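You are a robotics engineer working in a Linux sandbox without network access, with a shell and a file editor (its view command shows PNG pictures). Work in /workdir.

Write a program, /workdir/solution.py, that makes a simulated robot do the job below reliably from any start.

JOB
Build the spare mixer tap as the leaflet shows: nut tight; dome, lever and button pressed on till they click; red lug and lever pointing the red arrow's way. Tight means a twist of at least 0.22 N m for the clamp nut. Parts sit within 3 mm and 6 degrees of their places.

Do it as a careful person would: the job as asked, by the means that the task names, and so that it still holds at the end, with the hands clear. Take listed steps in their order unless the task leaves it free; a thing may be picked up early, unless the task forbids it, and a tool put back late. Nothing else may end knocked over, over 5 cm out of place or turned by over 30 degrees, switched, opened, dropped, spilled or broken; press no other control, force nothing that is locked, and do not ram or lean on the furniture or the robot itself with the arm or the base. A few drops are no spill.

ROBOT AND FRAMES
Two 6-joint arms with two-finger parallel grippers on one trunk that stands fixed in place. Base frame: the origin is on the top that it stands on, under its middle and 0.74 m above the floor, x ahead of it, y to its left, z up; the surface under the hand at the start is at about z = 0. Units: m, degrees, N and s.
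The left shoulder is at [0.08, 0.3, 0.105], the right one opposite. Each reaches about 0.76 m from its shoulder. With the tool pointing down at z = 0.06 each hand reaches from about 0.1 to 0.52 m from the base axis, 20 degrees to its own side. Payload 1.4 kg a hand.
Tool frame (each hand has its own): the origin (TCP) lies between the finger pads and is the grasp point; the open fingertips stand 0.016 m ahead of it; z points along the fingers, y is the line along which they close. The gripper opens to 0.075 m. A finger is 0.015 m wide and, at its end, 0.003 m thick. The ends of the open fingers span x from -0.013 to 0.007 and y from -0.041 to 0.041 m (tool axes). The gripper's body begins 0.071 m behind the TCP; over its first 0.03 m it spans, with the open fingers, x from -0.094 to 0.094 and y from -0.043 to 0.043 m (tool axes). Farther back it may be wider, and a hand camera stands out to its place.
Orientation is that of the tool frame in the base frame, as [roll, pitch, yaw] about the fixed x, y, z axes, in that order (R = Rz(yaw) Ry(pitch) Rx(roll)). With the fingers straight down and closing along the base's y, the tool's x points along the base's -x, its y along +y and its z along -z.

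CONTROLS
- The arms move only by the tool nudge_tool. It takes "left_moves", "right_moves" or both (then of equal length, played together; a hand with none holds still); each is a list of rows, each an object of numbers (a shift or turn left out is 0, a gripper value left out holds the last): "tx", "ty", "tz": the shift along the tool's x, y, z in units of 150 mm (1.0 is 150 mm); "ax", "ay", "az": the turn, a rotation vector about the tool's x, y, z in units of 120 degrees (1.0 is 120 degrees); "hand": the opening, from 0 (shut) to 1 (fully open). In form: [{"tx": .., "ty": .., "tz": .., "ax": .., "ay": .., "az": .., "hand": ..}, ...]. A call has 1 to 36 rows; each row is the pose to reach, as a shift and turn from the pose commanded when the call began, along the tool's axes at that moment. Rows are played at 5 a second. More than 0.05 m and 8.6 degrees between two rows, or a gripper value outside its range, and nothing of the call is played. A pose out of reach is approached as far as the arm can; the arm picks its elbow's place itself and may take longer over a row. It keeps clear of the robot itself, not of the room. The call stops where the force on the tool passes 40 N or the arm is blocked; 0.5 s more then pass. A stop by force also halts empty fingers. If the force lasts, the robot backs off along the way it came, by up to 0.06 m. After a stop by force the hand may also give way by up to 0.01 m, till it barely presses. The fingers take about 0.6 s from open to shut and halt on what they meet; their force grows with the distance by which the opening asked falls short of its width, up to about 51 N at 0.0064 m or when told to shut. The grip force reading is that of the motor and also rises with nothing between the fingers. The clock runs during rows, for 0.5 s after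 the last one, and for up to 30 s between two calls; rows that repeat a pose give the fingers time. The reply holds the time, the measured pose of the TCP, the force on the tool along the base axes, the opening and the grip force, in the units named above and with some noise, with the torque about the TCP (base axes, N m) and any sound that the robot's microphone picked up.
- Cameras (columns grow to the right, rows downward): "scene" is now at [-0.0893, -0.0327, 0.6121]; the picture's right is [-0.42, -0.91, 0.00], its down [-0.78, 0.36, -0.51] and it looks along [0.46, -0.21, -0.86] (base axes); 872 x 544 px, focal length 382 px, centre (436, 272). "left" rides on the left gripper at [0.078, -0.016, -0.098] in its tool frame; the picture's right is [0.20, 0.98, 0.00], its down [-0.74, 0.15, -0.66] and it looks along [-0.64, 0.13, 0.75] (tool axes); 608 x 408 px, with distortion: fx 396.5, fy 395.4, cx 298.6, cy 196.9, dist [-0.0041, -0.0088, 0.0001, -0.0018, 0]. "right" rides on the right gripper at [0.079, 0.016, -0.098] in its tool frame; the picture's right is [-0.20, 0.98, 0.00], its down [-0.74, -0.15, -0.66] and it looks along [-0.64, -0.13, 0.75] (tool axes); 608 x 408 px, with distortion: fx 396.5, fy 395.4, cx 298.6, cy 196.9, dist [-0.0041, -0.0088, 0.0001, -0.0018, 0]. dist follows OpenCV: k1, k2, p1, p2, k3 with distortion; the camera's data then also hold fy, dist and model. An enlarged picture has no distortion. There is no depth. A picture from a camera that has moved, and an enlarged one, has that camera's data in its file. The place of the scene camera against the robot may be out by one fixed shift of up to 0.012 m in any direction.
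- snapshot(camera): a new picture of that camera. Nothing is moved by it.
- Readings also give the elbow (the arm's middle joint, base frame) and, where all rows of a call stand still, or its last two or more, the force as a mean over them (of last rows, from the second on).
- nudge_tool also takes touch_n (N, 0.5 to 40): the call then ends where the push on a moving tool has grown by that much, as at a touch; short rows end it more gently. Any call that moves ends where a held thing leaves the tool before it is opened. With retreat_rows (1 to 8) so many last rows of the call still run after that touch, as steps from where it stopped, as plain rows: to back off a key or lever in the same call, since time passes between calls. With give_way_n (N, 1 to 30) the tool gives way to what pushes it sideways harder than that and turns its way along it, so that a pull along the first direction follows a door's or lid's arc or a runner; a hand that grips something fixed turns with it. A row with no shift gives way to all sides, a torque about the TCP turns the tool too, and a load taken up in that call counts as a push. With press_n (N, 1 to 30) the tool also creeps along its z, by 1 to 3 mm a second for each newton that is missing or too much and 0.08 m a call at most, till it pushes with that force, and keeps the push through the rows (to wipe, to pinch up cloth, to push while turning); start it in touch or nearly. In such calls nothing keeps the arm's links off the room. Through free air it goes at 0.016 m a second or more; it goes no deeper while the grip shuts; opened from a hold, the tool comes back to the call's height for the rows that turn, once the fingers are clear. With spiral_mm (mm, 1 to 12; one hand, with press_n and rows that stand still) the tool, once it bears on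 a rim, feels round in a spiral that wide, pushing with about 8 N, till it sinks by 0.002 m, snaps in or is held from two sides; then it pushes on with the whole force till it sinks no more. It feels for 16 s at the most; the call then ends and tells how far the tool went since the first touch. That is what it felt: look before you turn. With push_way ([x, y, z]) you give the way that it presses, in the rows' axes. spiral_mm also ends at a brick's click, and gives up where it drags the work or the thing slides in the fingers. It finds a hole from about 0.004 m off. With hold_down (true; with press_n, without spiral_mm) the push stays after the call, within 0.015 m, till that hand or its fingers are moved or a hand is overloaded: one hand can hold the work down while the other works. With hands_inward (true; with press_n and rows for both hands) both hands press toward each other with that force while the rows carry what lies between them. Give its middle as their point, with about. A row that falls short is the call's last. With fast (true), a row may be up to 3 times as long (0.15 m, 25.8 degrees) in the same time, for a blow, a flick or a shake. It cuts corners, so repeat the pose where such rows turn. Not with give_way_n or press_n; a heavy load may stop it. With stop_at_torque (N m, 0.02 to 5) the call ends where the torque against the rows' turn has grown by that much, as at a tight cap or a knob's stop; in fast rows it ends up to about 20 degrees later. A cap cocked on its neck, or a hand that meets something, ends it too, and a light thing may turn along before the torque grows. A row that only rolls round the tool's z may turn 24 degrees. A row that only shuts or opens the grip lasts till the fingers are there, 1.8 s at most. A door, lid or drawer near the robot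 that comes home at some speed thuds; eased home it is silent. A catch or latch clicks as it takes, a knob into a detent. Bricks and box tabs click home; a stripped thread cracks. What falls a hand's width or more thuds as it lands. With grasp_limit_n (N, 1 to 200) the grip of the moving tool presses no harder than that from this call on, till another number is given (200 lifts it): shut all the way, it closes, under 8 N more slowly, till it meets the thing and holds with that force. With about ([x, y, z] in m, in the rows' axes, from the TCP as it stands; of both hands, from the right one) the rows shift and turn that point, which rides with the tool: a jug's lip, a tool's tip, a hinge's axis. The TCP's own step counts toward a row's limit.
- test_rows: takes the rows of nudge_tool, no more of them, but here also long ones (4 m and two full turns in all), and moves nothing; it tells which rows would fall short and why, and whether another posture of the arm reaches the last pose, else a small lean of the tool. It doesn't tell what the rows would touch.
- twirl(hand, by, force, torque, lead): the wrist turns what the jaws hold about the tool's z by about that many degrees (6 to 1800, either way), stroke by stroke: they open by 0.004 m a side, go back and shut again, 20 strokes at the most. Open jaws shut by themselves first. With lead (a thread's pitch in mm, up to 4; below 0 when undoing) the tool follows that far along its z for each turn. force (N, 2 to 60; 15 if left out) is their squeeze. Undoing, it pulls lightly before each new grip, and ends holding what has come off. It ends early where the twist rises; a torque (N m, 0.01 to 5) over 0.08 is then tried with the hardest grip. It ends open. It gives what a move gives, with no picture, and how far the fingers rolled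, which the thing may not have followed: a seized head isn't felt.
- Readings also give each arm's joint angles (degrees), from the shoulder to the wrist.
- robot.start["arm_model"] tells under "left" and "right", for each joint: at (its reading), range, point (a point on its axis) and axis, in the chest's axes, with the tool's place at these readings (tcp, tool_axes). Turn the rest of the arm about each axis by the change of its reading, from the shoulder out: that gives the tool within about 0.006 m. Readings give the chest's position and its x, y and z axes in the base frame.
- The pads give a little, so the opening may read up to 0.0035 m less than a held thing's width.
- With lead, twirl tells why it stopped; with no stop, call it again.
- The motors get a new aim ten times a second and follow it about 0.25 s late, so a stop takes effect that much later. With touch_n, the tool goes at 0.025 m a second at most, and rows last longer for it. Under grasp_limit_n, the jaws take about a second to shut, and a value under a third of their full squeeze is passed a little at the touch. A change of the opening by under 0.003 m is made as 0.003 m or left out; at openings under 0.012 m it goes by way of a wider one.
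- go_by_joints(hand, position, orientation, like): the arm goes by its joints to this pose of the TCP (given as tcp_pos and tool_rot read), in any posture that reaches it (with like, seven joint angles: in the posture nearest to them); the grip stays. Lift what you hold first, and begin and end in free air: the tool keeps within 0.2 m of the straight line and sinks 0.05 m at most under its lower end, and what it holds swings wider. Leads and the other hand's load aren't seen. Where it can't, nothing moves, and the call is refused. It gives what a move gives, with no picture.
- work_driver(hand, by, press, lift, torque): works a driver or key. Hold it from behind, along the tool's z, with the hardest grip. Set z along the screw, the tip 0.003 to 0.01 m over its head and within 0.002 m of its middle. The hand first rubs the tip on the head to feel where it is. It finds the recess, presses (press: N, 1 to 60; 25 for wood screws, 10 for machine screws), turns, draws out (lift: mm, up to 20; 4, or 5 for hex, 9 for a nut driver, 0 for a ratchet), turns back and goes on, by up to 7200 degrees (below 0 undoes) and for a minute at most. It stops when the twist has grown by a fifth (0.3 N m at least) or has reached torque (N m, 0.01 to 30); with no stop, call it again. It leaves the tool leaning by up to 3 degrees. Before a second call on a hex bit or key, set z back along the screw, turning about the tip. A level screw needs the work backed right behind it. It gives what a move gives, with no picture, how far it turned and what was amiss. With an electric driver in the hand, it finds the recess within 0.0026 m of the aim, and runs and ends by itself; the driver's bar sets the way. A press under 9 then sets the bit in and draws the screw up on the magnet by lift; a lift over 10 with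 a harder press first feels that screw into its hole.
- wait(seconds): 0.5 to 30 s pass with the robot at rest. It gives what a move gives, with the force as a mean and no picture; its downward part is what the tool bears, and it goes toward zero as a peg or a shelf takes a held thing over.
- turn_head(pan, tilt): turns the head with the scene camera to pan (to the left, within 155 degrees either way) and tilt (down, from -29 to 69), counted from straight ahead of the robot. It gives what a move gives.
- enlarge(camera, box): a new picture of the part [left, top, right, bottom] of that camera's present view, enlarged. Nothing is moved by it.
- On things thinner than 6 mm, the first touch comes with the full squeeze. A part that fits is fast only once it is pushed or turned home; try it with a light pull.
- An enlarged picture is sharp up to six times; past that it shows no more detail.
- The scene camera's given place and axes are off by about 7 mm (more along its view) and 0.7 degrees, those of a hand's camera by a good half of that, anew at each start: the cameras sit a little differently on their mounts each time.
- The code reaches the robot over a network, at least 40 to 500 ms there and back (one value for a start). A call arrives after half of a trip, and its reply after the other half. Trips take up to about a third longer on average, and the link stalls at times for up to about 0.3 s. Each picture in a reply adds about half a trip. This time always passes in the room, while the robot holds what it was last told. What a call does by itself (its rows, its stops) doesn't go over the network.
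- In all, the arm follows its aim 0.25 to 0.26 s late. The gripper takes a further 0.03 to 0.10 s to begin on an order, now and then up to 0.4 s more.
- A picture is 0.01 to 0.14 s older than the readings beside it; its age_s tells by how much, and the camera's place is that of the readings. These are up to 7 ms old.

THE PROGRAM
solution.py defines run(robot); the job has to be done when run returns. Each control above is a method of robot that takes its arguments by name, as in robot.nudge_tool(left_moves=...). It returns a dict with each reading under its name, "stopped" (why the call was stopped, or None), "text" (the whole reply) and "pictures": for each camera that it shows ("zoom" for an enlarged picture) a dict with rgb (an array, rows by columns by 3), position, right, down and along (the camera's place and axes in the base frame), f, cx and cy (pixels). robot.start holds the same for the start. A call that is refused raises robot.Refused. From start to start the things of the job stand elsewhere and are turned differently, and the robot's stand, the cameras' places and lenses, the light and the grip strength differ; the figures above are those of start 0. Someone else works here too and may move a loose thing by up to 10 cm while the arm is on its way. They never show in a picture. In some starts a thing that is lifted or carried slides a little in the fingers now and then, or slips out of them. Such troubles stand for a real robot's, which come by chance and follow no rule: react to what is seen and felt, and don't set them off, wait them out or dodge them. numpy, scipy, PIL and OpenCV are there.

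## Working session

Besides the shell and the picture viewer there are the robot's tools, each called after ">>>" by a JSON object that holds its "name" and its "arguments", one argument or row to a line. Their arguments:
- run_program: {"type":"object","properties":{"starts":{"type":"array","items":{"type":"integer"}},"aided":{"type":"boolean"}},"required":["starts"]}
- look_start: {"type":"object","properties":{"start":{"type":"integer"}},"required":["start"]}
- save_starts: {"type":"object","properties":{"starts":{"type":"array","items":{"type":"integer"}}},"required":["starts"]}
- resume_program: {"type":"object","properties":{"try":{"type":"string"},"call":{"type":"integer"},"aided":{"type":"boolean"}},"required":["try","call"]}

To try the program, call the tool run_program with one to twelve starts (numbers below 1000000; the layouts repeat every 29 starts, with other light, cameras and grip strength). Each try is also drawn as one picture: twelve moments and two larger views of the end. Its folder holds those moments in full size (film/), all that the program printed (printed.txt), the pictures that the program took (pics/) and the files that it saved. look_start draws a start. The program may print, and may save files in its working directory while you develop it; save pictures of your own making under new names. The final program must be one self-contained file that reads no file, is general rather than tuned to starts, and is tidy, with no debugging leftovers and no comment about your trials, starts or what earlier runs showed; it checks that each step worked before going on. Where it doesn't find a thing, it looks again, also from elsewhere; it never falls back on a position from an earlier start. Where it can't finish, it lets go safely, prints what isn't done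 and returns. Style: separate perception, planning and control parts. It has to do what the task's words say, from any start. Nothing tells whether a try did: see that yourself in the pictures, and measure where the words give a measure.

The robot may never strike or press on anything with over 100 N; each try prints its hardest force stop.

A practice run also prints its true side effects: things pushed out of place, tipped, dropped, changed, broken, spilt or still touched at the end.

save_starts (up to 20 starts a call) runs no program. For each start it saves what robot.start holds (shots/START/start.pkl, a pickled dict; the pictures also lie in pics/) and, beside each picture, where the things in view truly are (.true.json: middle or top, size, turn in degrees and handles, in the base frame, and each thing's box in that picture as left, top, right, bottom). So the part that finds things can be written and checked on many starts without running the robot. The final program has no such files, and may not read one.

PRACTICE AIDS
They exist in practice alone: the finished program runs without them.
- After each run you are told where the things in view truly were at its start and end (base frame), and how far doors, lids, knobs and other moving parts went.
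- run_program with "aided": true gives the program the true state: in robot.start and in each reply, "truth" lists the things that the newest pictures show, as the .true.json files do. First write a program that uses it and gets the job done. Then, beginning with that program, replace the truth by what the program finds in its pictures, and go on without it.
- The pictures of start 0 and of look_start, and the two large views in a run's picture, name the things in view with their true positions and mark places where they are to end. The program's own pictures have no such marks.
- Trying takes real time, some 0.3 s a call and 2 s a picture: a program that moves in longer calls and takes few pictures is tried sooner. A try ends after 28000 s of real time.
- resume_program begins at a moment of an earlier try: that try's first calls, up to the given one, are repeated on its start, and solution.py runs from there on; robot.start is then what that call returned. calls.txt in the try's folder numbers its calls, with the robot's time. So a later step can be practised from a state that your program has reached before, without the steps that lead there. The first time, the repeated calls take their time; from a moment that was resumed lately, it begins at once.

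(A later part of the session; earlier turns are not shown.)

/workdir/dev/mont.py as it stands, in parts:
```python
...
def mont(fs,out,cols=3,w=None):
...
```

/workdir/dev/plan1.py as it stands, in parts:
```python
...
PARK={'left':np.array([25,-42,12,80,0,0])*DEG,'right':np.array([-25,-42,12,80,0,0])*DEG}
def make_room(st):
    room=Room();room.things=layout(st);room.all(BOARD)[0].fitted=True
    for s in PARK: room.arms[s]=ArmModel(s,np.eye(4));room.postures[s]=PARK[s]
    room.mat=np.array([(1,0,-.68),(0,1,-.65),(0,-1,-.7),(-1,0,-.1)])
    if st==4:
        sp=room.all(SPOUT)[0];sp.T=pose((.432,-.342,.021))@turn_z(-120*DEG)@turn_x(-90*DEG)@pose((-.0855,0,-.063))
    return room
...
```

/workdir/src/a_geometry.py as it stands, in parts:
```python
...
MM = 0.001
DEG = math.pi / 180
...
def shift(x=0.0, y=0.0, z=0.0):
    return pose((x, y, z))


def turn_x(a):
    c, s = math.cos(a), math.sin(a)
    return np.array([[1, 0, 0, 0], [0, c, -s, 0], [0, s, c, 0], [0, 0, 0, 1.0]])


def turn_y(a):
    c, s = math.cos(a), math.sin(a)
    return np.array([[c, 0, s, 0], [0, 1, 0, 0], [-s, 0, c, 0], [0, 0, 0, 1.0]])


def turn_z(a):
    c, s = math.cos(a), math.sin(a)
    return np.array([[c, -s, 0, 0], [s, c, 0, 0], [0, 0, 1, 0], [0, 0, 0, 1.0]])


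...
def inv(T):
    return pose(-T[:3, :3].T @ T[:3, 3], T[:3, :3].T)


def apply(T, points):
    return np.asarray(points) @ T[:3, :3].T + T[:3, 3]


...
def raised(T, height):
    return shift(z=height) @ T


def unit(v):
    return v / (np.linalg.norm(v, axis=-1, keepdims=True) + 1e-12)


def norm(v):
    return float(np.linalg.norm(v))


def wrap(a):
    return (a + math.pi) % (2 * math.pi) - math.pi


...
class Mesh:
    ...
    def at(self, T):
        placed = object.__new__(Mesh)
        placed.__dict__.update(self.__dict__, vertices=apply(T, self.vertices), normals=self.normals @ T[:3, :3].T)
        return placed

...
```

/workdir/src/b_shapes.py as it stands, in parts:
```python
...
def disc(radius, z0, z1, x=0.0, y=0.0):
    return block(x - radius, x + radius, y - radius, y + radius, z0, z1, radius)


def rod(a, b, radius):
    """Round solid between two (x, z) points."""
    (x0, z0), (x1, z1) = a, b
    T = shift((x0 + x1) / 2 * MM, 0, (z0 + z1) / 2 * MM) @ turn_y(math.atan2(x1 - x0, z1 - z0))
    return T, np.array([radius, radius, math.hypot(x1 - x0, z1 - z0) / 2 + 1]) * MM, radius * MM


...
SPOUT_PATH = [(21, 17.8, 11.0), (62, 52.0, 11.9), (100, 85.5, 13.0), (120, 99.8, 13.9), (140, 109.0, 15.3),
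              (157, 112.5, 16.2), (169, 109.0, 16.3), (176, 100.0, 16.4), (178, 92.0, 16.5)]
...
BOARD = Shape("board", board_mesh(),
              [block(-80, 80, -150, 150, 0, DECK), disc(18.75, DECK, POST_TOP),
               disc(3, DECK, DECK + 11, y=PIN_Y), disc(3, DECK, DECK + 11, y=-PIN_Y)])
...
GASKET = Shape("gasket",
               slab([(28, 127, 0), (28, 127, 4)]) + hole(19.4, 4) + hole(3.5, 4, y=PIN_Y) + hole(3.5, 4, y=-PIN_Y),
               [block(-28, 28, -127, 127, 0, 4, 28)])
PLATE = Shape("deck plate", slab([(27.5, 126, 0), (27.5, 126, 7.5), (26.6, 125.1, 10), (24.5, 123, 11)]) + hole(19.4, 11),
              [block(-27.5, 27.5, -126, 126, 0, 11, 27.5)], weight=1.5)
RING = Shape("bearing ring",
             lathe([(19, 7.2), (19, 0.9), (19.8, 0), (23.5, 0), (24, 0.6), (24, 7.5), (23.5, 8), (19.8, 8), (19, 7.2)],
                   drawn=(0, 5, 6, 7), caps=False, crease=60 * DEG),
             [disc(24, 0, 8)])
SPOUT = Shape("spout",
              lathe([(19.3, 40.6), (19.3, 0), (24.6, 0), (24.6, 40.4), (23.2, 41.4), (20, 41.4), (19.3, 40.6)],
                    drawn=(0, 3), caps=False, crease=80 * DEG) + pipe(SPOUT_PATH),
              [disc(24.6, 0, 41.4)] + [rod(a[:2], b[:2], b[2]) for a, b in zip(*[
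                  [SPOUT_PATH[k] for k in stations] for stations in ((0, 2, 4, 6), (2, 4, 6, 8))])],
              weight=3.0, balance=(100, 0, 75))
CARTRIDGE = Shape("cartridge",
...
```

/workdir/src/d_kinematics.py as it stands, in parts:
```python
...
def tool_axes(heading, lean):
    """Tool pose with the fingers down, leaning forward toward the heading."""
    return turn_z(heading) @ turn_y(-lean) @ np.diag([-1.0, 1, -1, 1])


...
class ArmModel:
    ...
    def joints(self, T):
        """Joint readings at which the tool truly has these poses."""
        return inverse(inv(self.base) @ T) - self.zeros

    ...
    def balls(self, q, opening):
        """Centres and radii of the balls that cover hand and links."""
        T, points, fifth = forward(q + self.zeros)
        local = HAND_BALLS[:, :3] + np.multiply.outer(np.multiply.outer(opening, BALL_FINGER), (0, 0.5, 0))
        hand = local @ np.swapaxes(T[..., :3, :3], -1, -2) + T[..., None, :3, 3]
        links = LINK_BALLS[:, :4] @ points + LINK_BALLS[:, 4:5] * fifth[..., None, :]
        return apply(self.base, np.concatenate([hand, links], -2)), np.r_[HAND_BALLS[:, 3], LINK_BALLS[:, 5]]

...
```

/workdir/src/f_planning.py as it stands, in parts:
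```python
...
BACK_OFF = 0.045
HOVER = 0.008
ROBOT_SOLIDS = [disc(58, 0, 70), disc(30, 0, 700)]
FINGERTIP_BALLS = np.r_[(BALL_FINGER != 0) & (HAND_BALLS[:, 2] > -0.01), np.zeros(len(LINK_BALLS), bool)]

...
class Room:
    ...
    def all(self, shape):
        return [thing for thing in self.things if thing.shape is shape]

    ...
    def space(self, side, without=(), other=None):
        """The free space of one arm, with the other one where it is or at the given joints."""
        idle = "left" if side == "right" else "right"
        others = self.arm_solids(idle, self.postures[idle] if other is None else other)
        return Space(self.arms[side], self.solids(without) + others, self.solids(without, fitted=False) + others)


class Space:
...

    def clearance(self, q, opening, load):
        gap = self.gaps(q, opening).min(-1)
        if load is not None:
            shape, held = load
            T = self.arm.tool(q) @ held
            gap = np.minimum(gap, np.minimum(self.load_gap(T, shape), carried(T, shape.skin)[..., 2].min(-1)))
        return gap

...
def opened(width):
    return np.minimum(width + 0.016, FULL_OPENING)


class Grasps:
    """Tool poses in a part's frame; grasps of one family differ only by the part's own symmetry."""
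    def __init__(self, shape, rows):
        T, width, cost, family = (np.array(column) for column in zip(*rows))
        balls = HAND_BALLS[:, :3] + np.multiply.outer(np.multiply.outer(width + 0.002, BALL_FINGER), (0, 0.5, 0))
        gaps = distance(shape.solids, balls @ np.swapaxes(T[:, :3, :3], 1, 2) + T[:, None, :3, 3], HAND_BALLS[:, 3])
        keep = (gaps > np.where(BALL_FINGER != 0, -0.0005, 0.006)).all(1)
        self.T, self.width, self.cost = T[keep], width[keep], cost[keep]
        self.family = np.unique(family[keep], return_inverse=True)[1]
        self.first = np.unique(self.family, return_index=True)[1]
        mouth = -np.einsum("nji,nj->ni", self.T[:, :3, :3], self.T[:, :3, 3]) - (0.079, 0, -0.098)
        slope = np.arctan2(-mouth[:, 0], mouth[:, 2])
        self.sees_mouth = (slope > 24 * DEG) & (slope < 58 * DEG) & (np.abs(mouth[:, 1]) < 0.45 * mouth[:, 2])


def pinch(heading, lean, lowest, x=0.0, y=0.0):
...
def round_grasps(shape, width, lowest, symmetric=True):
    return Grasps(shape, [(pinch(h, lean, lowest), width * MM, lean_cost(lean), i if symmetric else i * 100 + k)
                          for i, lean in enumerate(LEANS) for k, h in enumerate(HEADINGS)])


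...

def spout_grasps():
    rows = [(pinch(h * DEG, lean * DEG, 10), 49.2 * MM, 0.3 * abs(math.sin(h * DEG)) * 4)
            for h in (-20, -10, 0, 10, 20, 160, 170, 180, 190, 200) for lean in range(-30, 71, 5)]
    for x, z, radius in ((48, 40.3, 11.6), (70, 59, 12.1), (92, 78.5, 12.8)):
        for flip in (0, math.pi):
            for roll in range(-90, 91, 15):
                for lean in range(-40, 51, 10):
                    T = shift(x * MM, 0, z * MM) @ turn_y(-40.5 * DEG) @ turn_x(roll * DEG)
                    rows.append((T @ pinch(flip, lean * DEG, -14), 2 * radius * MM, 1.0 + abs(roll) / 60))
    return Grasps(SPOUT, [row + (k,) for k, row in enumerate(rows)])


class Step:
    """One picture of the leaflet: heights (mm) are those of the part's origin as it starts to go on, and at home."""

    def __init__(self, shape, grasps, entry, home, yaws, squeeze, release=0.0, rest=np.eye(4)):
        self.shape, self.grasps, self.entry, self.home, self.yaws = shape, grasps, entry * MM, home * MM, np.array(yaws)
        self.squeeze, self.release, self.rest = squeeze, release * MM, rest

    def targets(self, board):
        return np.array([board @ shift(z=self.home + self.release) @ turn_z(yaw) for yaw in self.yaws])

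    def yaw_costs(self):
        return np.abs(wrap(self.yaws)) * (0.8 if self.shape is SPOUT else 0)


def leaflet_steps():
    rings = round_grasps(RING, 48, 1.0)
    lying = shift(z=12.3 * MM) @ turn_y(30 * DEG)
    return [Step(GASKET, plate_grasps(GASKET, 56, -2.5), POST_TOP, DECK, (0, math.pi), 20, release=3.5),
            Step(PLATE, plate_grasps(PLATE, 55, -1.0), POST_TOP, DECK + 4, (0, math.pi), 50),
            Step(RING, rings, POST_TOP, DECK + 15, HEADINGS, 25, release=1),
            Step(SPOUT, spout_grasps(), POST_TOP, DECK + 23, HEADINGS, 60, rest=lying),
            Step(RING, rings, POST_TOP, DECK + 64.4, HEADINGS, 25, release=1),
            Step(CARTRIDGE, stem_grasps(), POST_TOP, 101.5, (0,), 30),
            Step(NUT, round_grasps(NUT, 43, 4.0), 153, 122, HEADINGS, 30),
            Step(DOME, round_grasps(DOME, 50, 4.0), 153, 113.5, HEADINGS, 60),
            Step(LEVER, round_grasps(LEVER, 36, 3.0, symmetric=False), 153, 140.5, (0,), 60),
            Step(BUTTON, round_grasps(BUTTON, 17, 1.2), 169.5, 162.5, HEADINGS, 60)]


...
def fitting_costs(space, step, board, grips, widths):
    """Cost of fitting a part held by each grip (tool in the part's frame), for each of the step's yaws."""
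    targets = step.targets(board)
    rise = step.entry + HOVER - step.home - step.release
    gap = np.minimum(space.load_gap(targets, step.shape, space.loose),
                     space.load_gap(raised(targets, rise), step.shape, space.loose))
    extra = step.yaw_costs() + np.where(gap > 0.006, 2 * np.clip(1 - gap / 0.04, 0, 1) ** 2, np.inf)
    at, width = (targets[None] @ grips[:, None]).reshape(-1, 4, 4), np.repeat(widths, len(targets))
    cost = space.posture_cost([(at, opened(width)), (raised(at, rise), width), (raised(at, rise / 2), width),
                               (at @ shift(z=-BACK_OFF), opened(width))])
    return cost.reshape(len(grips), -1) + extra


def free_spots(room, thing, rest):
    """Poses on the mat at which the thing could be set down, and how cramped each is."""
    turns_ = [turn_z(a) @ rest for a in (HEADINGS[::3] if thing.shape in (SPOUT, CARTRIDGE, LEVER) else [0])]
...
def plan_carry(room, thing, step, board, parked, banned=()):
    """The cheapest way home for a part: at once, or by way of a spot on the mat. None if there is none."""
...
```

```bash
cd /workdir; cat dev/lib.py dev/exp3.py dev/plan1.py dev/mont.py; ls runs; ls shots/28 shots/28/pics; cat shots/28/pics/000_scene.true.json | head -c 2500
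```

```text
import glob,json,pickle,sys,time,os
for _f in sorted(glob.glob('/workdir/src/[a-y]_*.py')):
    exec(compile(open(_f).read(),_f,'exec'))
from PIL import Image
from mont import mont
np.set_printoptions(precision=4,suppress=True,linewidth=170)
def load(png):
    j=json.load(open(png[:-4]+'.json'));j['rgb']=np.array(Image.open(png).convert('RGB'));return View(j)
def draw(view,things,scale=1,blockers=(),crop=False,img=None):
    im=cv2.resize(view.rgb,None,fx=scale,fy=scale,interpolation=cv2.INTER_CUBIC) if img is None else img
    allp=[]
    for m,T in things:
        t=Trace(view,m,T,[(a,b) for a,b in things if a is not m]+list(blockers))
        if not len(t.uv):continue
        o,s=view.edges_across(t.uv,t.normals,2);hit=((abs(o)<1.2)&(s>.2)).any(1)
        for p,h in zip(t.uv,hit):
            q=(p+.5)*scale-.5;allp.append(q)
            cv2.circle(im,(int(round(q[0]*8)),int(round(q[1]*8))),8,(0,255,255) if h else (255,0,255),-1,cv2.LINE_AA,3)
    if crop and allp:
        a=np.maximum(np.min(allp,0)-25,0).astype(int);b=(np.max(allp,0)+25).astype(int);im=im[a[1]:b[1],a[0]:b[0]]
    return np.ascontiguousarray(im)
def bundle(items,build,p0,ps,widths=(4,3,2,1.4,1,.7,.7),pose_s=[.01]*3+[.05]*3,verbose=True,count=500):
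    """items: list of dict(view,T,blockers); fits the shape parameters and every pose"""
    p=np.array(p0,float);p0=p.copy();ps=np.array(ps,float);n=len(p)
    for w in widths:
        D=[];cache={}
        for it in items:
            key=it.get('op');bb=build if key is None else build(key)
            if key not in cache:
                m=bb(p);cache[key]=m,[bb(p+np.eye(n)[i]*1e-2) if ps[i]>0 else m for i in range(n)]
            m,ms=cache[key]
            v,T=it['view'],it['T'];t=Trace(v,m,T,it.get('blockers',()),count)
            if len(t.uv)<10: D.append(None);continue
            P=t.points(m)
            Jp=np.stack([((v.pixels(apply(moved(T,s),P))-t.uv)*t.normals).sum(1)/1e-5 for s in np.eye(6)*1e-5],1)
            Js=np.stack([((v.pixels(apply(T,t.points(mm)))-t.uv)*t.normals).sum(1)/1e-2 for mm in ms],1)
            o,s=v.edges_across(t.uv,t.normals,int(3*w+2));D.append([Jp,Js,o,s,np.zeros(6)])
        dp=np.zeros(n);Pp=np.diag(np.maximum(ps,1e-6)**-2.)
        for k in range(6):
            sig=max(.6,w*(1-.08*k));H=Pp.copy();g=-Pp@(p+dp-p0);keep=[]
            for d,it in zip(D,items):
                if d is None:keep.append(None);continue
                Jp,Js,o,s,dx=d;miss=o-(Jp@dx+Js@dp)[:,None];od=s*np.exp(-.5*(miss/sig)**2);tr=od/(od.sum(1,keepdims=True)+.12)
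                W=tr.sum(1)/sig**2/4;r=(tr*miss).sum(1)/sig**2/4
                PP=np.diag(np.array(it.get('s',pose_s))**-2.)
                A=np.linalg.inv(Jp.T@(Jp*W[:,None])+PP);Bm=Jp.T@(Js*W[:,None]);gp=Jp.T@r-PP@dx
                H+=Js.T@(Js*W[:,None])-Bm.T@A@Bm;g+=Js.T@r-Bm.T@A@gp;keep.append((A,Bm,gp))
                it['support']=float(((abs(miss)<1.2)&(s>.2)).any(1).mean())
            st=np.linalg.solve(H,g);dp+=st
            for d,kp in zip(D,keep):
                if d is not None:d[4]+=kp[0]@(kp[2]-kp[1]@st)
        p+=dp
        for d,it in zip(D,items):
            if d is not None:it['T']=moved(it['T'],d[4])
    if verbose:print('p',p.round(2),'\n sd',np.sqrt(np.diag(np.linalg.inv(H))).round(2),'\n support',np.round([it.get('support',0) for it in items],2))
    return p
def tool_of(r,side): return pose(r[side+'_tcp_pos'],Rotation.from_euler('xyz',r[side+'_tool_rot'],degrees=True).as_matrix())
def things(r):
    t=r['truth'];return t['things'] if isinstance(t,dict) else t
def rectify(view,T,x0,x1,y0,y1,px=4,grid=10,gain=1):
    """picture warped onto the plane z=0 of pose T (camera frame), mm ranges; x right, y up"""
    xs=np.arange(x0,x1,1/px);ys=np.arange(y1,y0,-1/px);X,Y=np.meshgrid(xs,ys)
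    uv=view.pixels(apply(T,np.stack([X,Y,0*X],-1)*MM)).astype(np.float32)
    im=cv2.remap(view.rgb,uv,None,cv2.INTER_CUBIC)
    if gain!=1: im=(255*(im/255.)**(1/gain)).astype(np.uint8)
    o=im.copy()
    for g in range(int(np.ceil(x0/grid))*grid,int(x1),grid):
        cv2.line(o,(int((g-x0)*px),0),(int((g-x0)*px),im.shape[0]),(255,0,0) if g==0 else (0,255,255),1)
    for g in range(int(np.ceil(y0/grid))*grid,int(y1),grid):
        cv2.line(o,(0,int((y1-g)*px)),(im.shape[1],int((y1-g)*px)),(255,0,0) if g==0 else (0,255,255),1)
    im=cv2.addWeighted(im,.7,o,.3,0)
    for g in range(int(np.ceil(x0/grid/2))*grid*2,int(x1),grid*2): cv2.putText(im,str(g),(int((g-x0)*px)+1,12),0,.4,(255,255,0),1)
    for g in range(int(np.ceil(y0/grid/2))*grid*2,int(y1),grid*2): cv2.putText(im,str(g),(1,int((y1-g)*px)-1),0,.4,(255,255,0),1)
    return im
TRUE_SHAPES={'mixer tap body':BOARD,'deck gasket':GASKET,'deck plate':PLATE,'swivel spout':SPOUT,'bearing ring':RING,'tap cartridge':CARTRIDGE,'clamp nut':NUT,'dome cover':DOME,'steel lever':LEVER,'lever button':BUTTON,'spout stand':STAND,'leaflet':LEAFLET,'plate rest':REST}
def thing_of(t):
    sh=TRUE_SHAPES[t['name']];yaw=t['yaw']*DEG
    if sh in(STAND,): R=turn_z(yaw)
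    elif sh is REST: R=turn_z(yaw)
    elif sh is LEAFLET: R=turn_z(yaw+90*DEG)
    else: R=turn_z(yaw-90*DEG)
    mid=sh.middle
    if sh is SPOUT:
        mid=np.array([.0855,0,.063]);R=R@(turn_y(t['tilt']*DEG) if t['tilt']<60 else turn_x(90*DEG))
    T=pose(t['centre'])@R@pose(-mid)
    if sh is not SPOUT and t['tilt']<3: T[2,3]=t['foot_top_z'][0]
    return Thing(sh,T)
def layout(st):
    out=[]
    for c in('scene','left','right'):
        for t in json.load(open(f'/workdir/shots/{st}/pics/000_{c}.true.json'))['things']:
            if t['name'] in TRUE_SHAPES and abs(t['centre'][1])<.8 and not any(o['name']==t['name'] and o['centre']==t['centre'] for o in out): out.append(t)
    return [thing_of(t) for t in out]
U6=np.r_[[1e3]*3,[1/DEG]*3]
SHAPES={s.name:s for s in TRUE_SHAPES.values()}
def log(run):
    L=pickle.load(open(glob.glob(f'/workdir/runs/{run}*')[0]+'/log.pkl','rb'));return L
def view_of(e):
    p=dict(e['pic']);p['rgb']=cv2.imdecode(p['rgb'],1);v=View(p)
    if 'C' in e:v.T=e['C']
    return v
def track(L,side,start):
    """per nudge: commanded joints of all rows, measured joints after"""
    aim=tool_of(start,side);out=[];B=inv(ARM_BASES[side])
    for e in L:
        rows=e['args'].get(side+'_moves')
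        if e['name']!='nudge_tool' or not rows:continue
        P=[aim@twist(np.array([r[k] for k in ROW_KEYS])*ROW_UNITS) for r in rows]
        m=tool_of(e['r'],side);out.append((e['n'],inverse(B@np.array([aim]+P),True),inverse(B@m,True),e))
        aim=m if e['r']['stopped'] else P[-1]
    return out
def scatter(sets,out,cols=3,size=420):
    ims=[]
    for title,x,y,xr,yr in sets:
        im=np.full((size*2//3,size,3),255,np.uint8);H,W=im.shape[:2]
        fx=lambda v:int((v-xr[0])/(xr[1]-xr[0])*W);fy=lambda v:int(H-(v-yr[0])/(yr[1]-yr[0])*H)
        for g in np.linspace(*xr,9):cv2.line(im,(fx(g),0),(fx(g),H),(225,225,225));cv2.putText(im,'%.2g'%g,(fx(g),H-3),0,.35,(0,0,0))
        for g in np.linspace(*yr,9):cv2.line(im,(0,fy(g)),(W,fy(g)),(225,225,225));cv2.putText(im,'%.2g'%g,(2,fy(g)),0,.35,(0,0,0))
        for a,b in zip(x,y):cv2.circle(im,(fx(np.clip(a,*xr)),fy(np.clip(b,*yr))),2,(200,0,0),-1)
        cv2.putText(im,title,(40,15),0,.5,(0,0,200));ims.append(im)
    mont(ims,out,cols,size)
def jr(r,side):
    a=np.array(r[side+'_joint angles']);s=-1 if side=='left' else 1
    return np.array([s*a[0],a[1],a[3]-90,a[4],s*(90-a[5]),s*a[6]])*DEG
def items_from(run,name,ns,mesh,reach=.012,tilt=.006,yaw=.03):
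    L=log(run);out=[]
    for n in ns:
        e=L[[x['n'] for x in L].index(n)];v=view_of(e);W=e['world'];fing=(fingers_at(e['opening']),inv(e['mount']))
        ld=W['loads'].get(e['side'])
        if ld and W['things'][ld[0]][0]==name:T=e['C']@inv(e['mount'])@ld[1];tl=.08
        else:T=min([t[1] for t in W['things'] if t[0]==name],key=lambda T:norm(T[:3,3]-apply(e['C']@inv(e['mount']),[0,0,.05])));tl=tilt
        T,f=locate(v,mesh,T,[reach/2]*3+[tl,tl,yaw],[fing],reach)
        out.append(dict(view=v,T=inv(v.T)@T,blockers=[fing],T0=T,n=n,e=e))
    return out
def trial(w,h,thing,grip,width,squeeze,tag,wait=False):
    print('--',tag)
    T0=thing.T
    f=h.fingers
    def spy(op,sq=None):
        if op==0:
            v=h.picture(surroundings(thing.T,thing.shape,.012));T,fit=locate_held(v,thing.shape,inv(h.tool())@thing.T,h.arm.mount,h.opening(),.005)
        r=f(op,sq)
        if op==0:
            v=h.picture(surroundings(thing.T,thing.shape,.012));T,fit=locate_held(v,thing.shape,inv(h.tool())@thing.T,h.arm.mount,h.opening(),.005)
        return r
    h.fingers=spy
    try:w.take(h,thing,grip,width,squeeze)
    except Trouble as e:print(e);return
    finally:del h.fingers
    state(h,'lifted');w.look_at_load(h)
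    if wait:
        h.line(raised(h.arm.tool(h.goal),.03),hold=4);state(h,'higher');w.look_at_load(h)
    held=w.loads[h.side][1]
    h.line(raised(thing.T,.01)@inv(held),pace=.5);h.weight=np.zeros(4);h.line(thing.T@inv(held),pace=.3,hold=1)
    T=thing.T;w.loads.pop(h.side);h.fingers(opened(width));h.line(h.tool()@shift(z=-BACK_OFF),pace=.6)
def body(w):
    layout(w)
    for h in w.hands.values(): w.park(h)
    h=w.hands['right'];calib(w,h)
    sp=w.room.all(SPOUT)[0]
    rows=[(pinch(hd*DEG,lean*DEG,low),.0492,0,(hd,lean,low)) for hd in range(0,360,15) for lean in range(-15,46,5) for low in (2,)]
    keys=[r[3] for r in rows];G=Grasps(SPOUT,[r[:3]+(k,) for k,r in enumerate(rows)])
    ks=[keys[[np.allclose(T,r[0]) for r in rows].index(True)] for T in G.T]
    c=taking_costs(w.space(h,[sp]),sp.T,G,slice(None))+np.array([abs(k[1]-20)/30 for k in ks])
    done=0
    for cls in (0,30,45,60):
        ok=[i for i,k in enumerate(ks) if min(k[0]%180,180-k[0]%180)==cls and np.isfinite(c[i])]
        if ok:
            i=min(ok,key=lambda i:c[i]);trial(w,h,sp,G.T[i],.0492,200,('spout',ks[i]),True)
    ring=min(w.room.all(RING),key=lambda t:t.T[1,3])
    for lean,low,x in((25,.5,0),(40,.5,3),(10,.5,0)):
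        G=Grasps(RING,[(pinch(hd,lean*DEG,low)@shift(0),.048,0,k) for k,hd in enumerate(HEADINGS)])
        G.T=np.array([turn_z(hd)@shift(x=x*MM)@pinch(0,lean*DEG,low) for hd in HEADINGS])
        c=taking_costs(w.space(h,[ring]),ring.T,G,slice(None))
        if np.isfinite(c.min()):trial(w,h,ring,G.T[c.argmin()],.048,25,('ring',lean,low,x))
def run(robot): dev_main(robot,body)
from lib import *
PARK={'left':np.array([25,-42,12,80,0,0])*DEG,'right':np.array([-25,-42,12,80,0,0])*DEG}
def make_room(st):
    room=Room();room.things=layout(st);room.all(BOARD)[0].fitted=True
    for s in PARK: room.arms[s]=ArmModel(s,np.eye(4));room.postures[s]=PARK[s]
    room.mat=np.array([(1,0,-.68),(0,1,-.65),(0,-1,-.7),(-1,0,-.1)])
    if st==4:
        sp=room.all(SPOUT)[0];sp.T=pose((.432,-.342,.021))@turn_z(-120*DEG)@turn_x(-90*DEG)@pose((-.0855,0,-.063))
    return room
def hl(T):
    z=T[:3,2];y=T[:3,1];return round(math.degrees(math.atan2(-y[0],y[1]))),round(math.degrees(math.asin(-T[2,0])))
if __name__=='__main__':
  print(ArmModel('left',np.eye(4)).tool(PARK['left']))
  steps=leaflet_steps();print([len(s.grasps.T) for s in steps],[s.grasps.sees_mouth.sum() for s in steps])
  for st in map(int,sys.argv[1:]):
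    room=make_room(st);board=room.all(BOARD)[0].T;out=[];t0=time.time()
    for step in steps:
        c=[t for t in room.all(step.shape) if not t.fitted]
        if not c: out.append('-');continue
        th=c[0];txt=''
        for leg in range(3):
            p=plan_carry(room,th,step,board,PARK)
            if p is None: txt+='NONE';break
            txt+='%s%d/%.1f'%(p.side[0].upper(),hl(th.T@step.grasps.T[p.grasp])[1],p.cost)
            if p.spot is None:break
            th.T=p.spot;txt+='>'
        th.T=board@shift(z=step.home if step.shape is not NUT else .114);th.fitted=True
        out.append(step.shape.name[:4]+':'+txt)
    print(st,' '.join(out),'%.0fs'%(time.time()-t0),flush=True)
import sys,glob
from PIL import Image, ImageDraw
def mont(fs,out,cols=3,w=None):
    ims=[Image.open(f).convert('RGB') if isinstance(f,str) else Image.fromarray(f) for f in fs]
    w=w or ims[0].width; h=int(ims[0].height*w/ims[0].width)
    M=Image.new('RGB',(w*cols,h*((len(ims)+cols-1)//cols)))
    for i,im in enumerate(ims):
        s=min(w/im.width,h/im.height)
        im=im.resize((int(im.width*s),int(im.height*s)),Image.LANCZOS)
        if isinstance(fs[i],str): ImageDraw.Draw(im).text((3,3),'/'.join(fs[i].split('/')[-3:]),fill=(255,255,0))
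        M.paste(im,((i%cols)*w,(i//cols)*h))
    M.save(out)
if __name__=='__main__':
    mont(sys.argv[4:],sys.argv[1],int(sys.argv[2]),int(sys.argv[3]))
003_start8
004_start8
005_start11
005_start19
005_start8
006_start8
007_start8
008_start24
008_start27
009_start24
010_start15
010_start24
010_start28
010_start3
shots/28:
pics
start.pkl

shots/28/pics:
000_left.json
000_left.png
000_left.true.json
000_right.json
000_right.png
000_right.true.json
000_scene.json
000_scene.png
000_scene.true.json
{"time_s": 0.0, "things": [{"name": "mixer tap body", "centre": [0.308, 0.118, 0.064], "size": [0.3, 0.16, 0.127], "yaw": -88.0, "tilt": 0, "foot_top_z": [0.0, 0.127], "box": [345, 213, 503, 306]}, {"name": "deck gasket", "centre": [0.264, 0.379, 0.016], "size": [0.254, 0.056, 0.004], "yaw": -19.0, "tilt": 0, "foot_top_z": [0.014, 0.018], "box": [297, 213, 347, 273]}, {"name": "deck plate", "centre": [0.294, 0.466, 0.02], "size": [0.252, 0.055, 0.011], "yaw": -19.0, "tilt": 0, "foot_top_z": [0.014, 0.025], "box": [222, 197, 316, 279]}, {"name": "bearing ring", "centre": [0.449, 0.122, 0.004], "size": [0.048, 0.048, 0.008], "yaw": -176.0, "tilt": 0, "foot_top_z": [0.0, 0.008], "box": [429, 204, 449, 222]}, {"name": "swivel spout", "centre": [0.511, -0.219, 0.077], "size": [0.049, 0.22, 0.126], "yaw": -21.0, "tilt": 2, "foot_top_z": [0.011, 0.143], "box": [543, 178, 661, 209]}, {"name": "bearing ring", "centre": [0.222, -0.285, 0.004], "size": [0.048, 0.048, 0.008], "yaw": 108.0, "tilt": 0, "foot_top_z": [0.0, 0.008], "box": [610, 323, 639, 349]}, {"name": "tap cartridge", "centre": [0.091, 0.009, 0.026], "size": [0.028, 0.031, 0.052], "yaw": -30.0, "tilt": 0, "foot_top_z": [0.0, 0.052], "box": [451, 359, 468, 379]}, {"name": "clamp nut", "centre": [0.392, -0.14, 0.009], "size": [0.043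, 0.043, 0.018], "yaw": 124.0, "tilt": 0, "foot_top_z": [0.0, 0.018], "box": [540, 240, 562, 260]}, {"name": "dome cover", "centre": [0.318, -0.276, 0.013], "size": [0.05, 0.05, 0.026], "yaw": 69.0, "tilt": 0, "foot_top_z": [0.0, 0.026], "box": [603, 277, 633, 304]}, {"name": "steel lever", "centre": [0.279, -0.365, 0.017], "size": [0.036, 0.086, 0.034], "yaw": 81.0, "tilt": 0, "foot_top_z": [0.0, 0.034], "box": [654, 292, 679, 338]}, {"name": "lever button", "centre": [0.466, -0.062, 0.005], "size": [0.017, 0.017, 0.01], "yaw": -25.0, "tilt": 0, "foot_top_z": [0.0, 0.011], "box": [514, 216, 522, 224]}, {"name": "spout stand", "centre": [0.513, -0.213, 0.029], "size": [0.23, 0.072, 0.057], "yaw": -111.0, "tilt": 0, "foot_top_z": [0.0, 0.057], "box": [532, 181, 639, 248]}, {"name": "plate rest", "centre": [0.279, 0.423, 0.007], "size": [0.17, 0.14, 0.014], "yaw": -109.0, "tilt": 0, "foot_top_z": [0.0, 0.014], "box": [237, 221, 340, 251]}, {"name": "leaflet", "centre": [0.595, 0.16, 0.133], "size": [0.42, 0.193, 0.265], "yaw": -88.0, "tilt": 0, "foot_top_z": [0.0, 0.265], "box": [346, 43, 546, 208]}]}
```

View /workdir/shots/28/pics/000_scene.png

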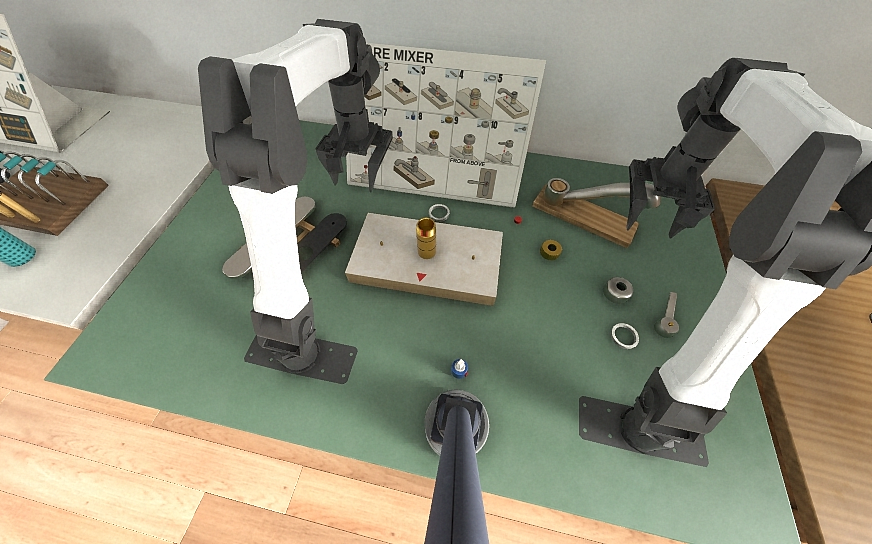

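```bash
cd /workdir; ls runs/007_start8 runs/007_start8/pics | head -80; ls runs/010_start28 runs/010_start24; ls /tmp/*.png /tmp/*.jpg 2>/dev/null | head -80
```

```text
runs/007_start8:
calls.txt
film
film.png
log.pkl
pics
printed.txt
solution.py

runs/007_start8/pics:
000_left.json
000_left.png
000_right.json
000_right.png
000_scene.json
000_scene.png
006_zoom.json
006_zoom.png
011_zoom.json
011_zoom.png
016_zoom.json
016_zoom.png
021_zoom.json
021_zoom.png
026_zoom.json
026_zoom.png
031_zoom.json
031_zoom.png
036_zoom.json
036_zoom.png
041_zoom.json
041_zoom.png
045_zoom.json
045_zoom.png
050_zoom.json
050_zoom.png
058_zoom.json
058_zoom.png
061_zoom.json
061_zoom.png
065_zoom.json
065_zoom.png
069_zoom.json
069_zoom.png
074_zoom.json
074_zoom.png
079_zoom.json
079_zoom.png
runs/010_start24:
calls.txt
film
film.png
fit_008_board.jpg
fit_010_board.jpg
fit_012_board.jpg
fit_014_board.jpg
fit_016_board.jpg
fit_018_loc.jpg
fit_023_held.jpg
fit_025_held.jpg
fit_027_held.jpg
fit_029_held.jpg
fit_035_loc.jpg
fit_040_held.jpg
fit_042_held.jpg
fit_044_held.jpg
fit_046_held.jpg
fit_052_loc.jpg
fit_057_held.jpg
fit_059_held.jpg
fit_061_held.jpg
fit_063_held.jpg
fit_069_loc.jpg
fit_072_held.jpg
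fit_074_held.jpg
fit_076_held.jpg
fit_082_loc.jpg
fit_085_held.jpg
fit_087_held.jpg
fit_089_held.jpg
fit_095_loc.jpg
fit_098_held.jpg
fit_100_held.jpg
fit_102_held.jpg
log.pkl
pics
printed.txt
solution.py

runs/010_start28:
calls.txt
film
film.png
fit_008_board.jpg
fit_010_board.jpg
fit_012_board.jpg
fit_014_board.jpg
fit_016_board.jpg
fit_018_loc.jpg
fit_022_held.jpg
fit_024_held.jpg
fit_026_held.jpg
fit_028_held.jpg
log.pkl
pics
printed.txt
solution.py
/tmp/a.png
/tmp/b.png
/tmp/c.png
/tmp/m0.png
/tmp/m12.png
/tmp/m18.png
/tmp/m24.png
/tmp/m6.png
```

```bash
cd /workdir/dev; cat > v.py <<'E'
from lib import *
fs=[f'/workdir/runs/007_start8/pics/{n:03d}_zoom.png' for n in (41,45,50,58,61,65,69,74,79)]
fs+=['/workdir/runs/010_start24/fit_018_loc.jpg','/workdir/runs/010_start28/fit_018_loc.jpg','/workdir/runs/010_start3/fit_018_loc.jpg']
mont(fs,'/tmp/a.png',3,520)
E
python v.py; ls ../runs/006_start8/pics | grep -c png; ls ../runs/00[345]*/pics/*.png | wc -l
```

```text
27
144
```

View /tmp/a.png

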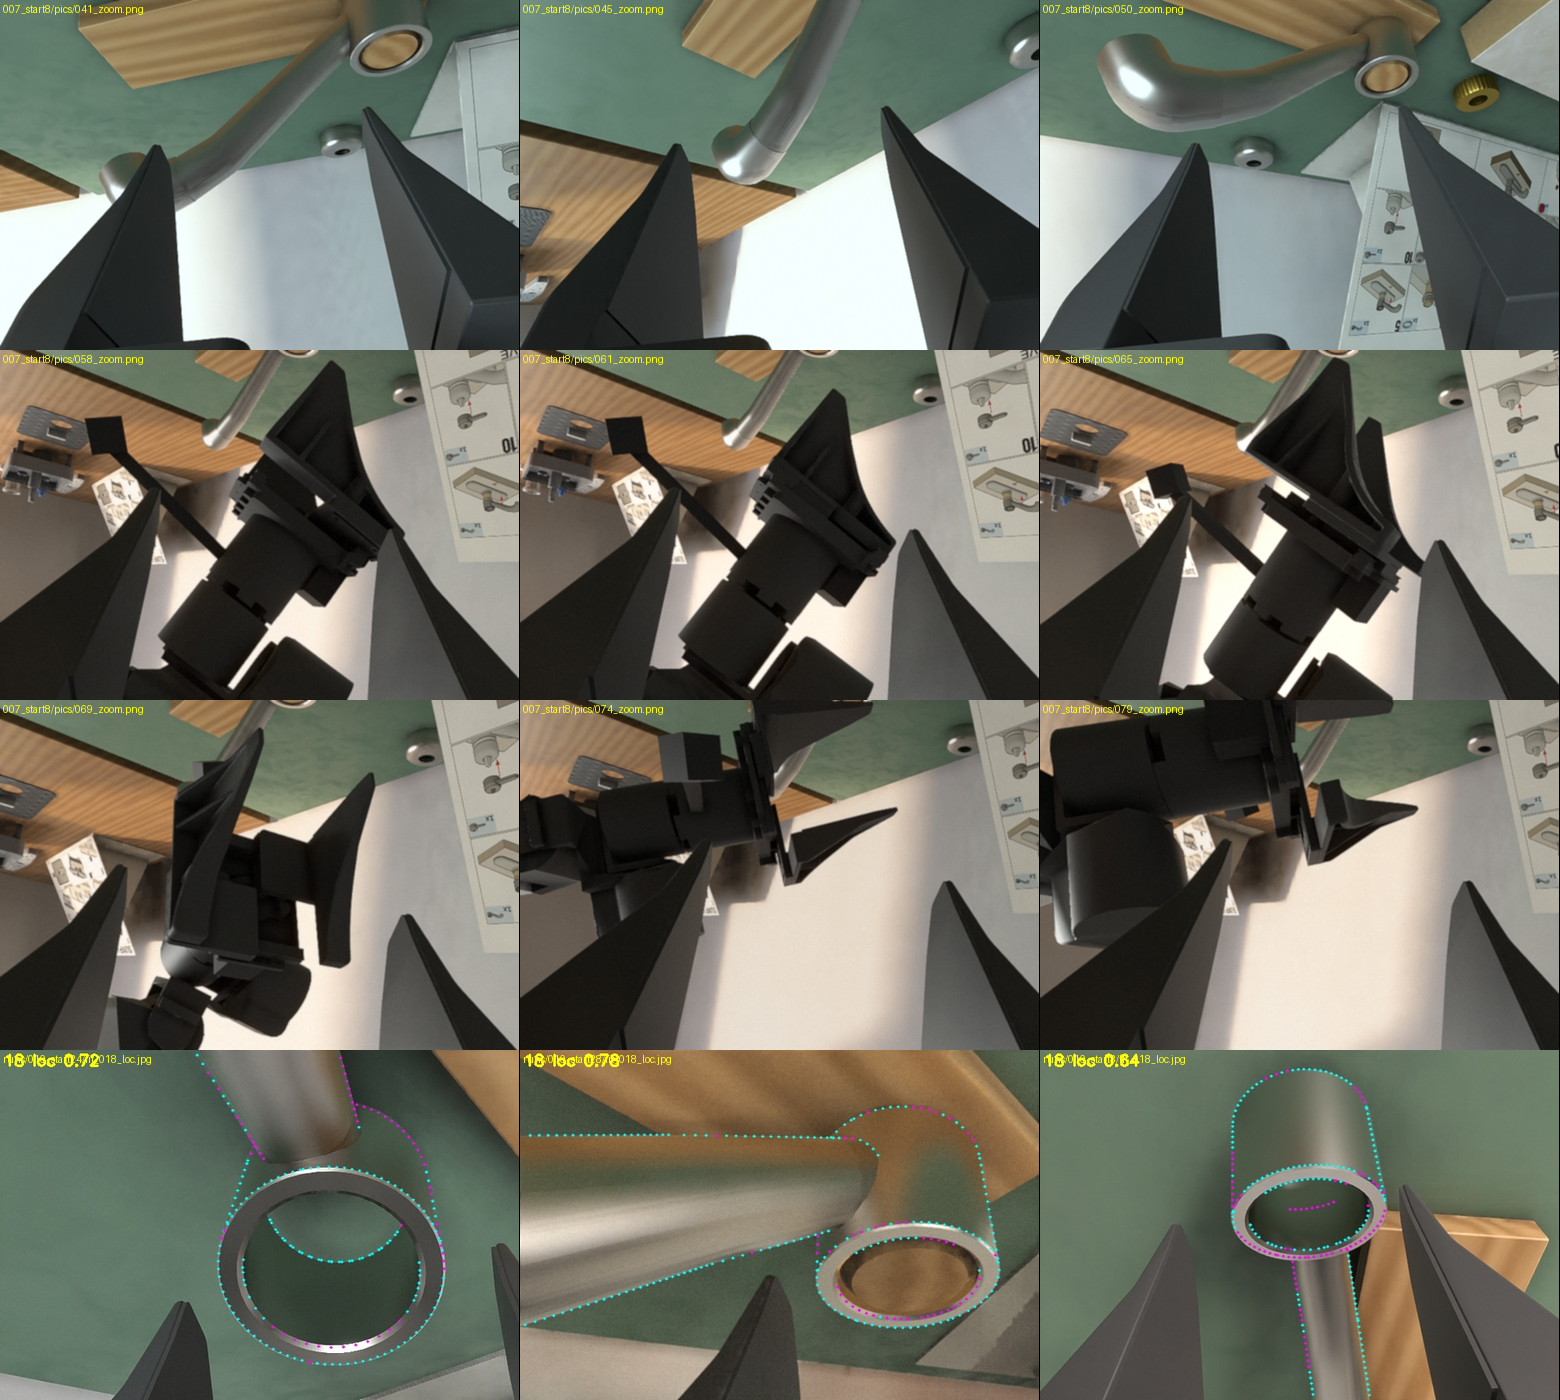

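```bash
cd /workdir; python - <<'E'
import re
p='src/f_planning.py';s=open(p).read()
a=s.index('def spout_grasps():');b=s.index('class Step:')
s=s[:a]+'''def spout_grasps():
    """Grasps round the pipe at the spout's point of balance."""
    rows = []
    for flip in (0, math.pi):
        for roll in range(-90, 91, 15):
            for lean in range(-50, 51, 10):
                T = shift(100 * MM, 0, 85.5 * MM) @ turn_y(-39 * DEG) @ turn_x(roll * DEG)
                rows.append((T @ turn_z(flip) @ shift(x=-4 * MM) @ tool_axes(0, lean * DEG) @ shift(x=2 * MM), 26 * MM,
                             (lean / 50) ** 2))
    return Grasps(SPOUT, [row + (k,) for k, row in enumerate(rows)])


'''+s[b:]
s=s.replace('''        self.sees_mouth = (slope > 24 * DEG) & (slope < 58 * DEG) & (np.abs(mouth[:, 1]) < 0.45 * mouth[:, 2])
''','''        self.sees_mouth = (slope > 24 * DEG) & (slope < 58 * DEG) & (np.abs(mouth[:, 1]) < 0.45 * mouth[:, 2])
        self.sees_mouth |= shape is SPOUT
''')
s=s.replace('''    def clearance(self, q, opening, load):''','''    def sight_gap(self, q, point):
        """How near the arm comes to the line from the scene camera to a point."""
        centres, radii = self.arm.balls(q, 0.03)
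        way = unit(SCENE_EYE - point)
        along = np.maximum((centres - point) @ way, 0)
        return (np.linalg.norm(centres - point - along[..., None] * way, axis=-1) - radii).min(-1)

    def clearance(self, q, opening, load):''')
s=s.replace('''HOVER = 0.008
''','''HOVER = 0.008
SCENE_EYE = np.array([-0.09, -0.02, 0.61])
''')
s=s.replace('''                               (at @ shift(z=-BACK_OFF), opened(width))])
    return cost.reshape''','''                               (at @ shift(z=-BACK_OFF), opened(width))])
    if step.shape is SPOUT:
        alive = np.isfinite(cost)
        gap = space.sight_gap(space.arm.joints(raised(at[alive], rise)), apply(board, (0, 0, step.entry + 0.03)))
        cost[alive] += np.where(gap > 0.02, 2 * np.clip(1 - gap / 0.05, 0, 1), np.inf)
    return cost.reshape''')
s=s.replace("rings = round_grasps(RING, 48, 1.0)","rings = round_grasps(RING, 48, 0.5)")
open(p,'w').write(s)
p='src/b_shapes.py';s=open(p).read()
s=s.replace("weight=3.0, balance=(100, 0, 75)","weight=3.5, balance=(100, 0, 75)")
open(p,'w').write(s)
E
cd dev; cat > v.py <<'E'
from plan1 import *
steps=leaflet_steps();step=steps[3];G=step.grasps;print(len(G.T))
def rl(T):
    L=inv(shift(.1,0,.0855)@turn_y(-39*DEG))@T
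    y=L[:3,1];z=L[:3,2];return 'roll %d lean %d flip %d'%(round(math.degrees(math.asin(np.clip(y[2]*np.sign(y[1]+1e-9),-1,1)))),round(math.degrees(math.asin(z[0]))),L[0,0]>0)
for st in range(29):
    room=make_room(st);board=room.all(BOARD)[0].T;th=room.all(SPOUT)[0];t0=time.time()
    room.things=[t for t in room.things if t.shape not in (GASKET,PLATE)]
    p=plan_carry(room,th,step,board,PARK)
    if p is None:print(st,'NONE');continue
    sp=room.space(p.side,[th],PARK['left' if p.side=='right' else 'right'])
    c=fitting_costs(sp,step,board,G.T[[p.grasp]],G.width[[p.grasp]])[0]
    print(st,p.side,'%.1f'%p.cost,rl(G.T[p.grasp]),'relay' if p.spot is not None else '','yaw',round(wrap(step.yaws[c.argmin()])/DEG),np.isfinite(c).sum(),'%.0fs'%(time.time()-t0),flush=True)
E
python v.py
```

```text
0Traceback (most recent call last):
  File "/workdir/dev/v.py", line 9, in <module>
    p=plan_carry(room,th,step,board,PARK)
  File "/workdir/src/f_planning.py", line 330, in plan_carry
    fits[side][grasps.family[first]] = fitting_costs(space, step, board, grasps.T[first], grasps.width[first]).min(1)
                                       ~~~~~~~~~~~~~^^^^^^^^^^^^^^^^^^^^^^^^^^^^^^^^^^^^^^^^^^^^^^^^^^^^^^^^^^
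  File "/workdir/src/f_planning.py", line 298, in fitting_costs
    return cost.reshape(len(grips), -1) + extra
           ~~~~~~~~~~~~^^^^^^^^^^^^^^^^
ValueError: cannot reshape array of size 0 into shape (0,newaxis)
```

```bash
cd /workdir; python - <<'E'
p='src/b_shapes.py';s=open(p).read()
a=s.index("              [disc(24.6, 0, 41.4)] + [rod(");b=s.index("              weight=3.5")
s=s[:a]+'''              [disc(24.6, 0, 41.4)] + [rod(a[:2], b[:2], (a[2] + b[2]) / 2) for a, b in zip(SPOUT_PATH, SPOUT_PATH[1:])],
'''+s[b:]
open(p,'w').write(s)
E
cd dev; python v.py
```

```text
154
0 right 1.5 roll 15 lean 10 flip 0  yaw -100 7 0s
1 right 3.7 roll 0 lean 10 flip 0 relay yaw 0 0 1s
2 left 1.8 roll -45 lean -30 flip 1  yaw -80 4 0s
3 right 2.3 roll -30 lean -10 flip 0  yaw -50 1 0s
4 right 1.6 roll 90 lean -10 flip 0  yaw 100 11 0s
5 right 2.2 roll 60 lean 10 flip 0  yaw -150 5 0s
6 right 2.3 roll 15 lean 20 flip 0  yaw 60 6 0s
7 left 2.3 roll -60 lean -40 flip 1  yaw -90 3 0s
8 right 1.5 roll 15 lean 0 flip 0  yaw -90 7 0s
9 right 0.2 roll 15 lean 10 flip 0  yaw 0 8 0s
10 right 0.8 roll 0 lean 10 flip 0  yaw 0 4 0s
11 right 0.2 roll 45 lean -10 flip 0  yaw 0 10 0s
12 right 2.8 roll 15 lean -20 flip 1  yaw 140 3 0s
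13 NONE
14 right 0.2 roll 75 lean -10 flip 0  yaw 0 7 0s
15 right 1.5 roll 30 lean 10 flip 0  yaw -100 7 0s
16 left 1.1 roll -45 lean -20 flip 0  yaw -60 10 0s
17 right 1.9 roll -15 lean -10 flip 0  yaw 60 3 0s
18 right 2.0 roll 90 lean -10 flip 0  yaw 110 10 0s
19 right 1.6 roll 0 lean 0 flip 0  yaw -100 6 0s
20 right 1.1 roll 60 lean -10 flip 0  yaw 70 10 0s
21 right 1.7 roll -60 lean -30 flip 1  yaw 40 2 0s
22 NONE
23 right 1.9 roll 45 lean 10 flip 0  yaw -120 6 0s
24 right 3.1 roll 15 lean -10 flip 1  yaw -30 1 0s
25 right 1.7 roll 15 lean 10 flip 0  yaw -100 8 0s
26 right 1.7 roll -15 lean -10 flip 0  yaw -60 3 0s
27 right 2.2 roll 60 lean 10 flip 0  yaw -150 5 0s
28 right 2.1 roll 75 lean 10 flip 0  yaw -140 12 0s
```

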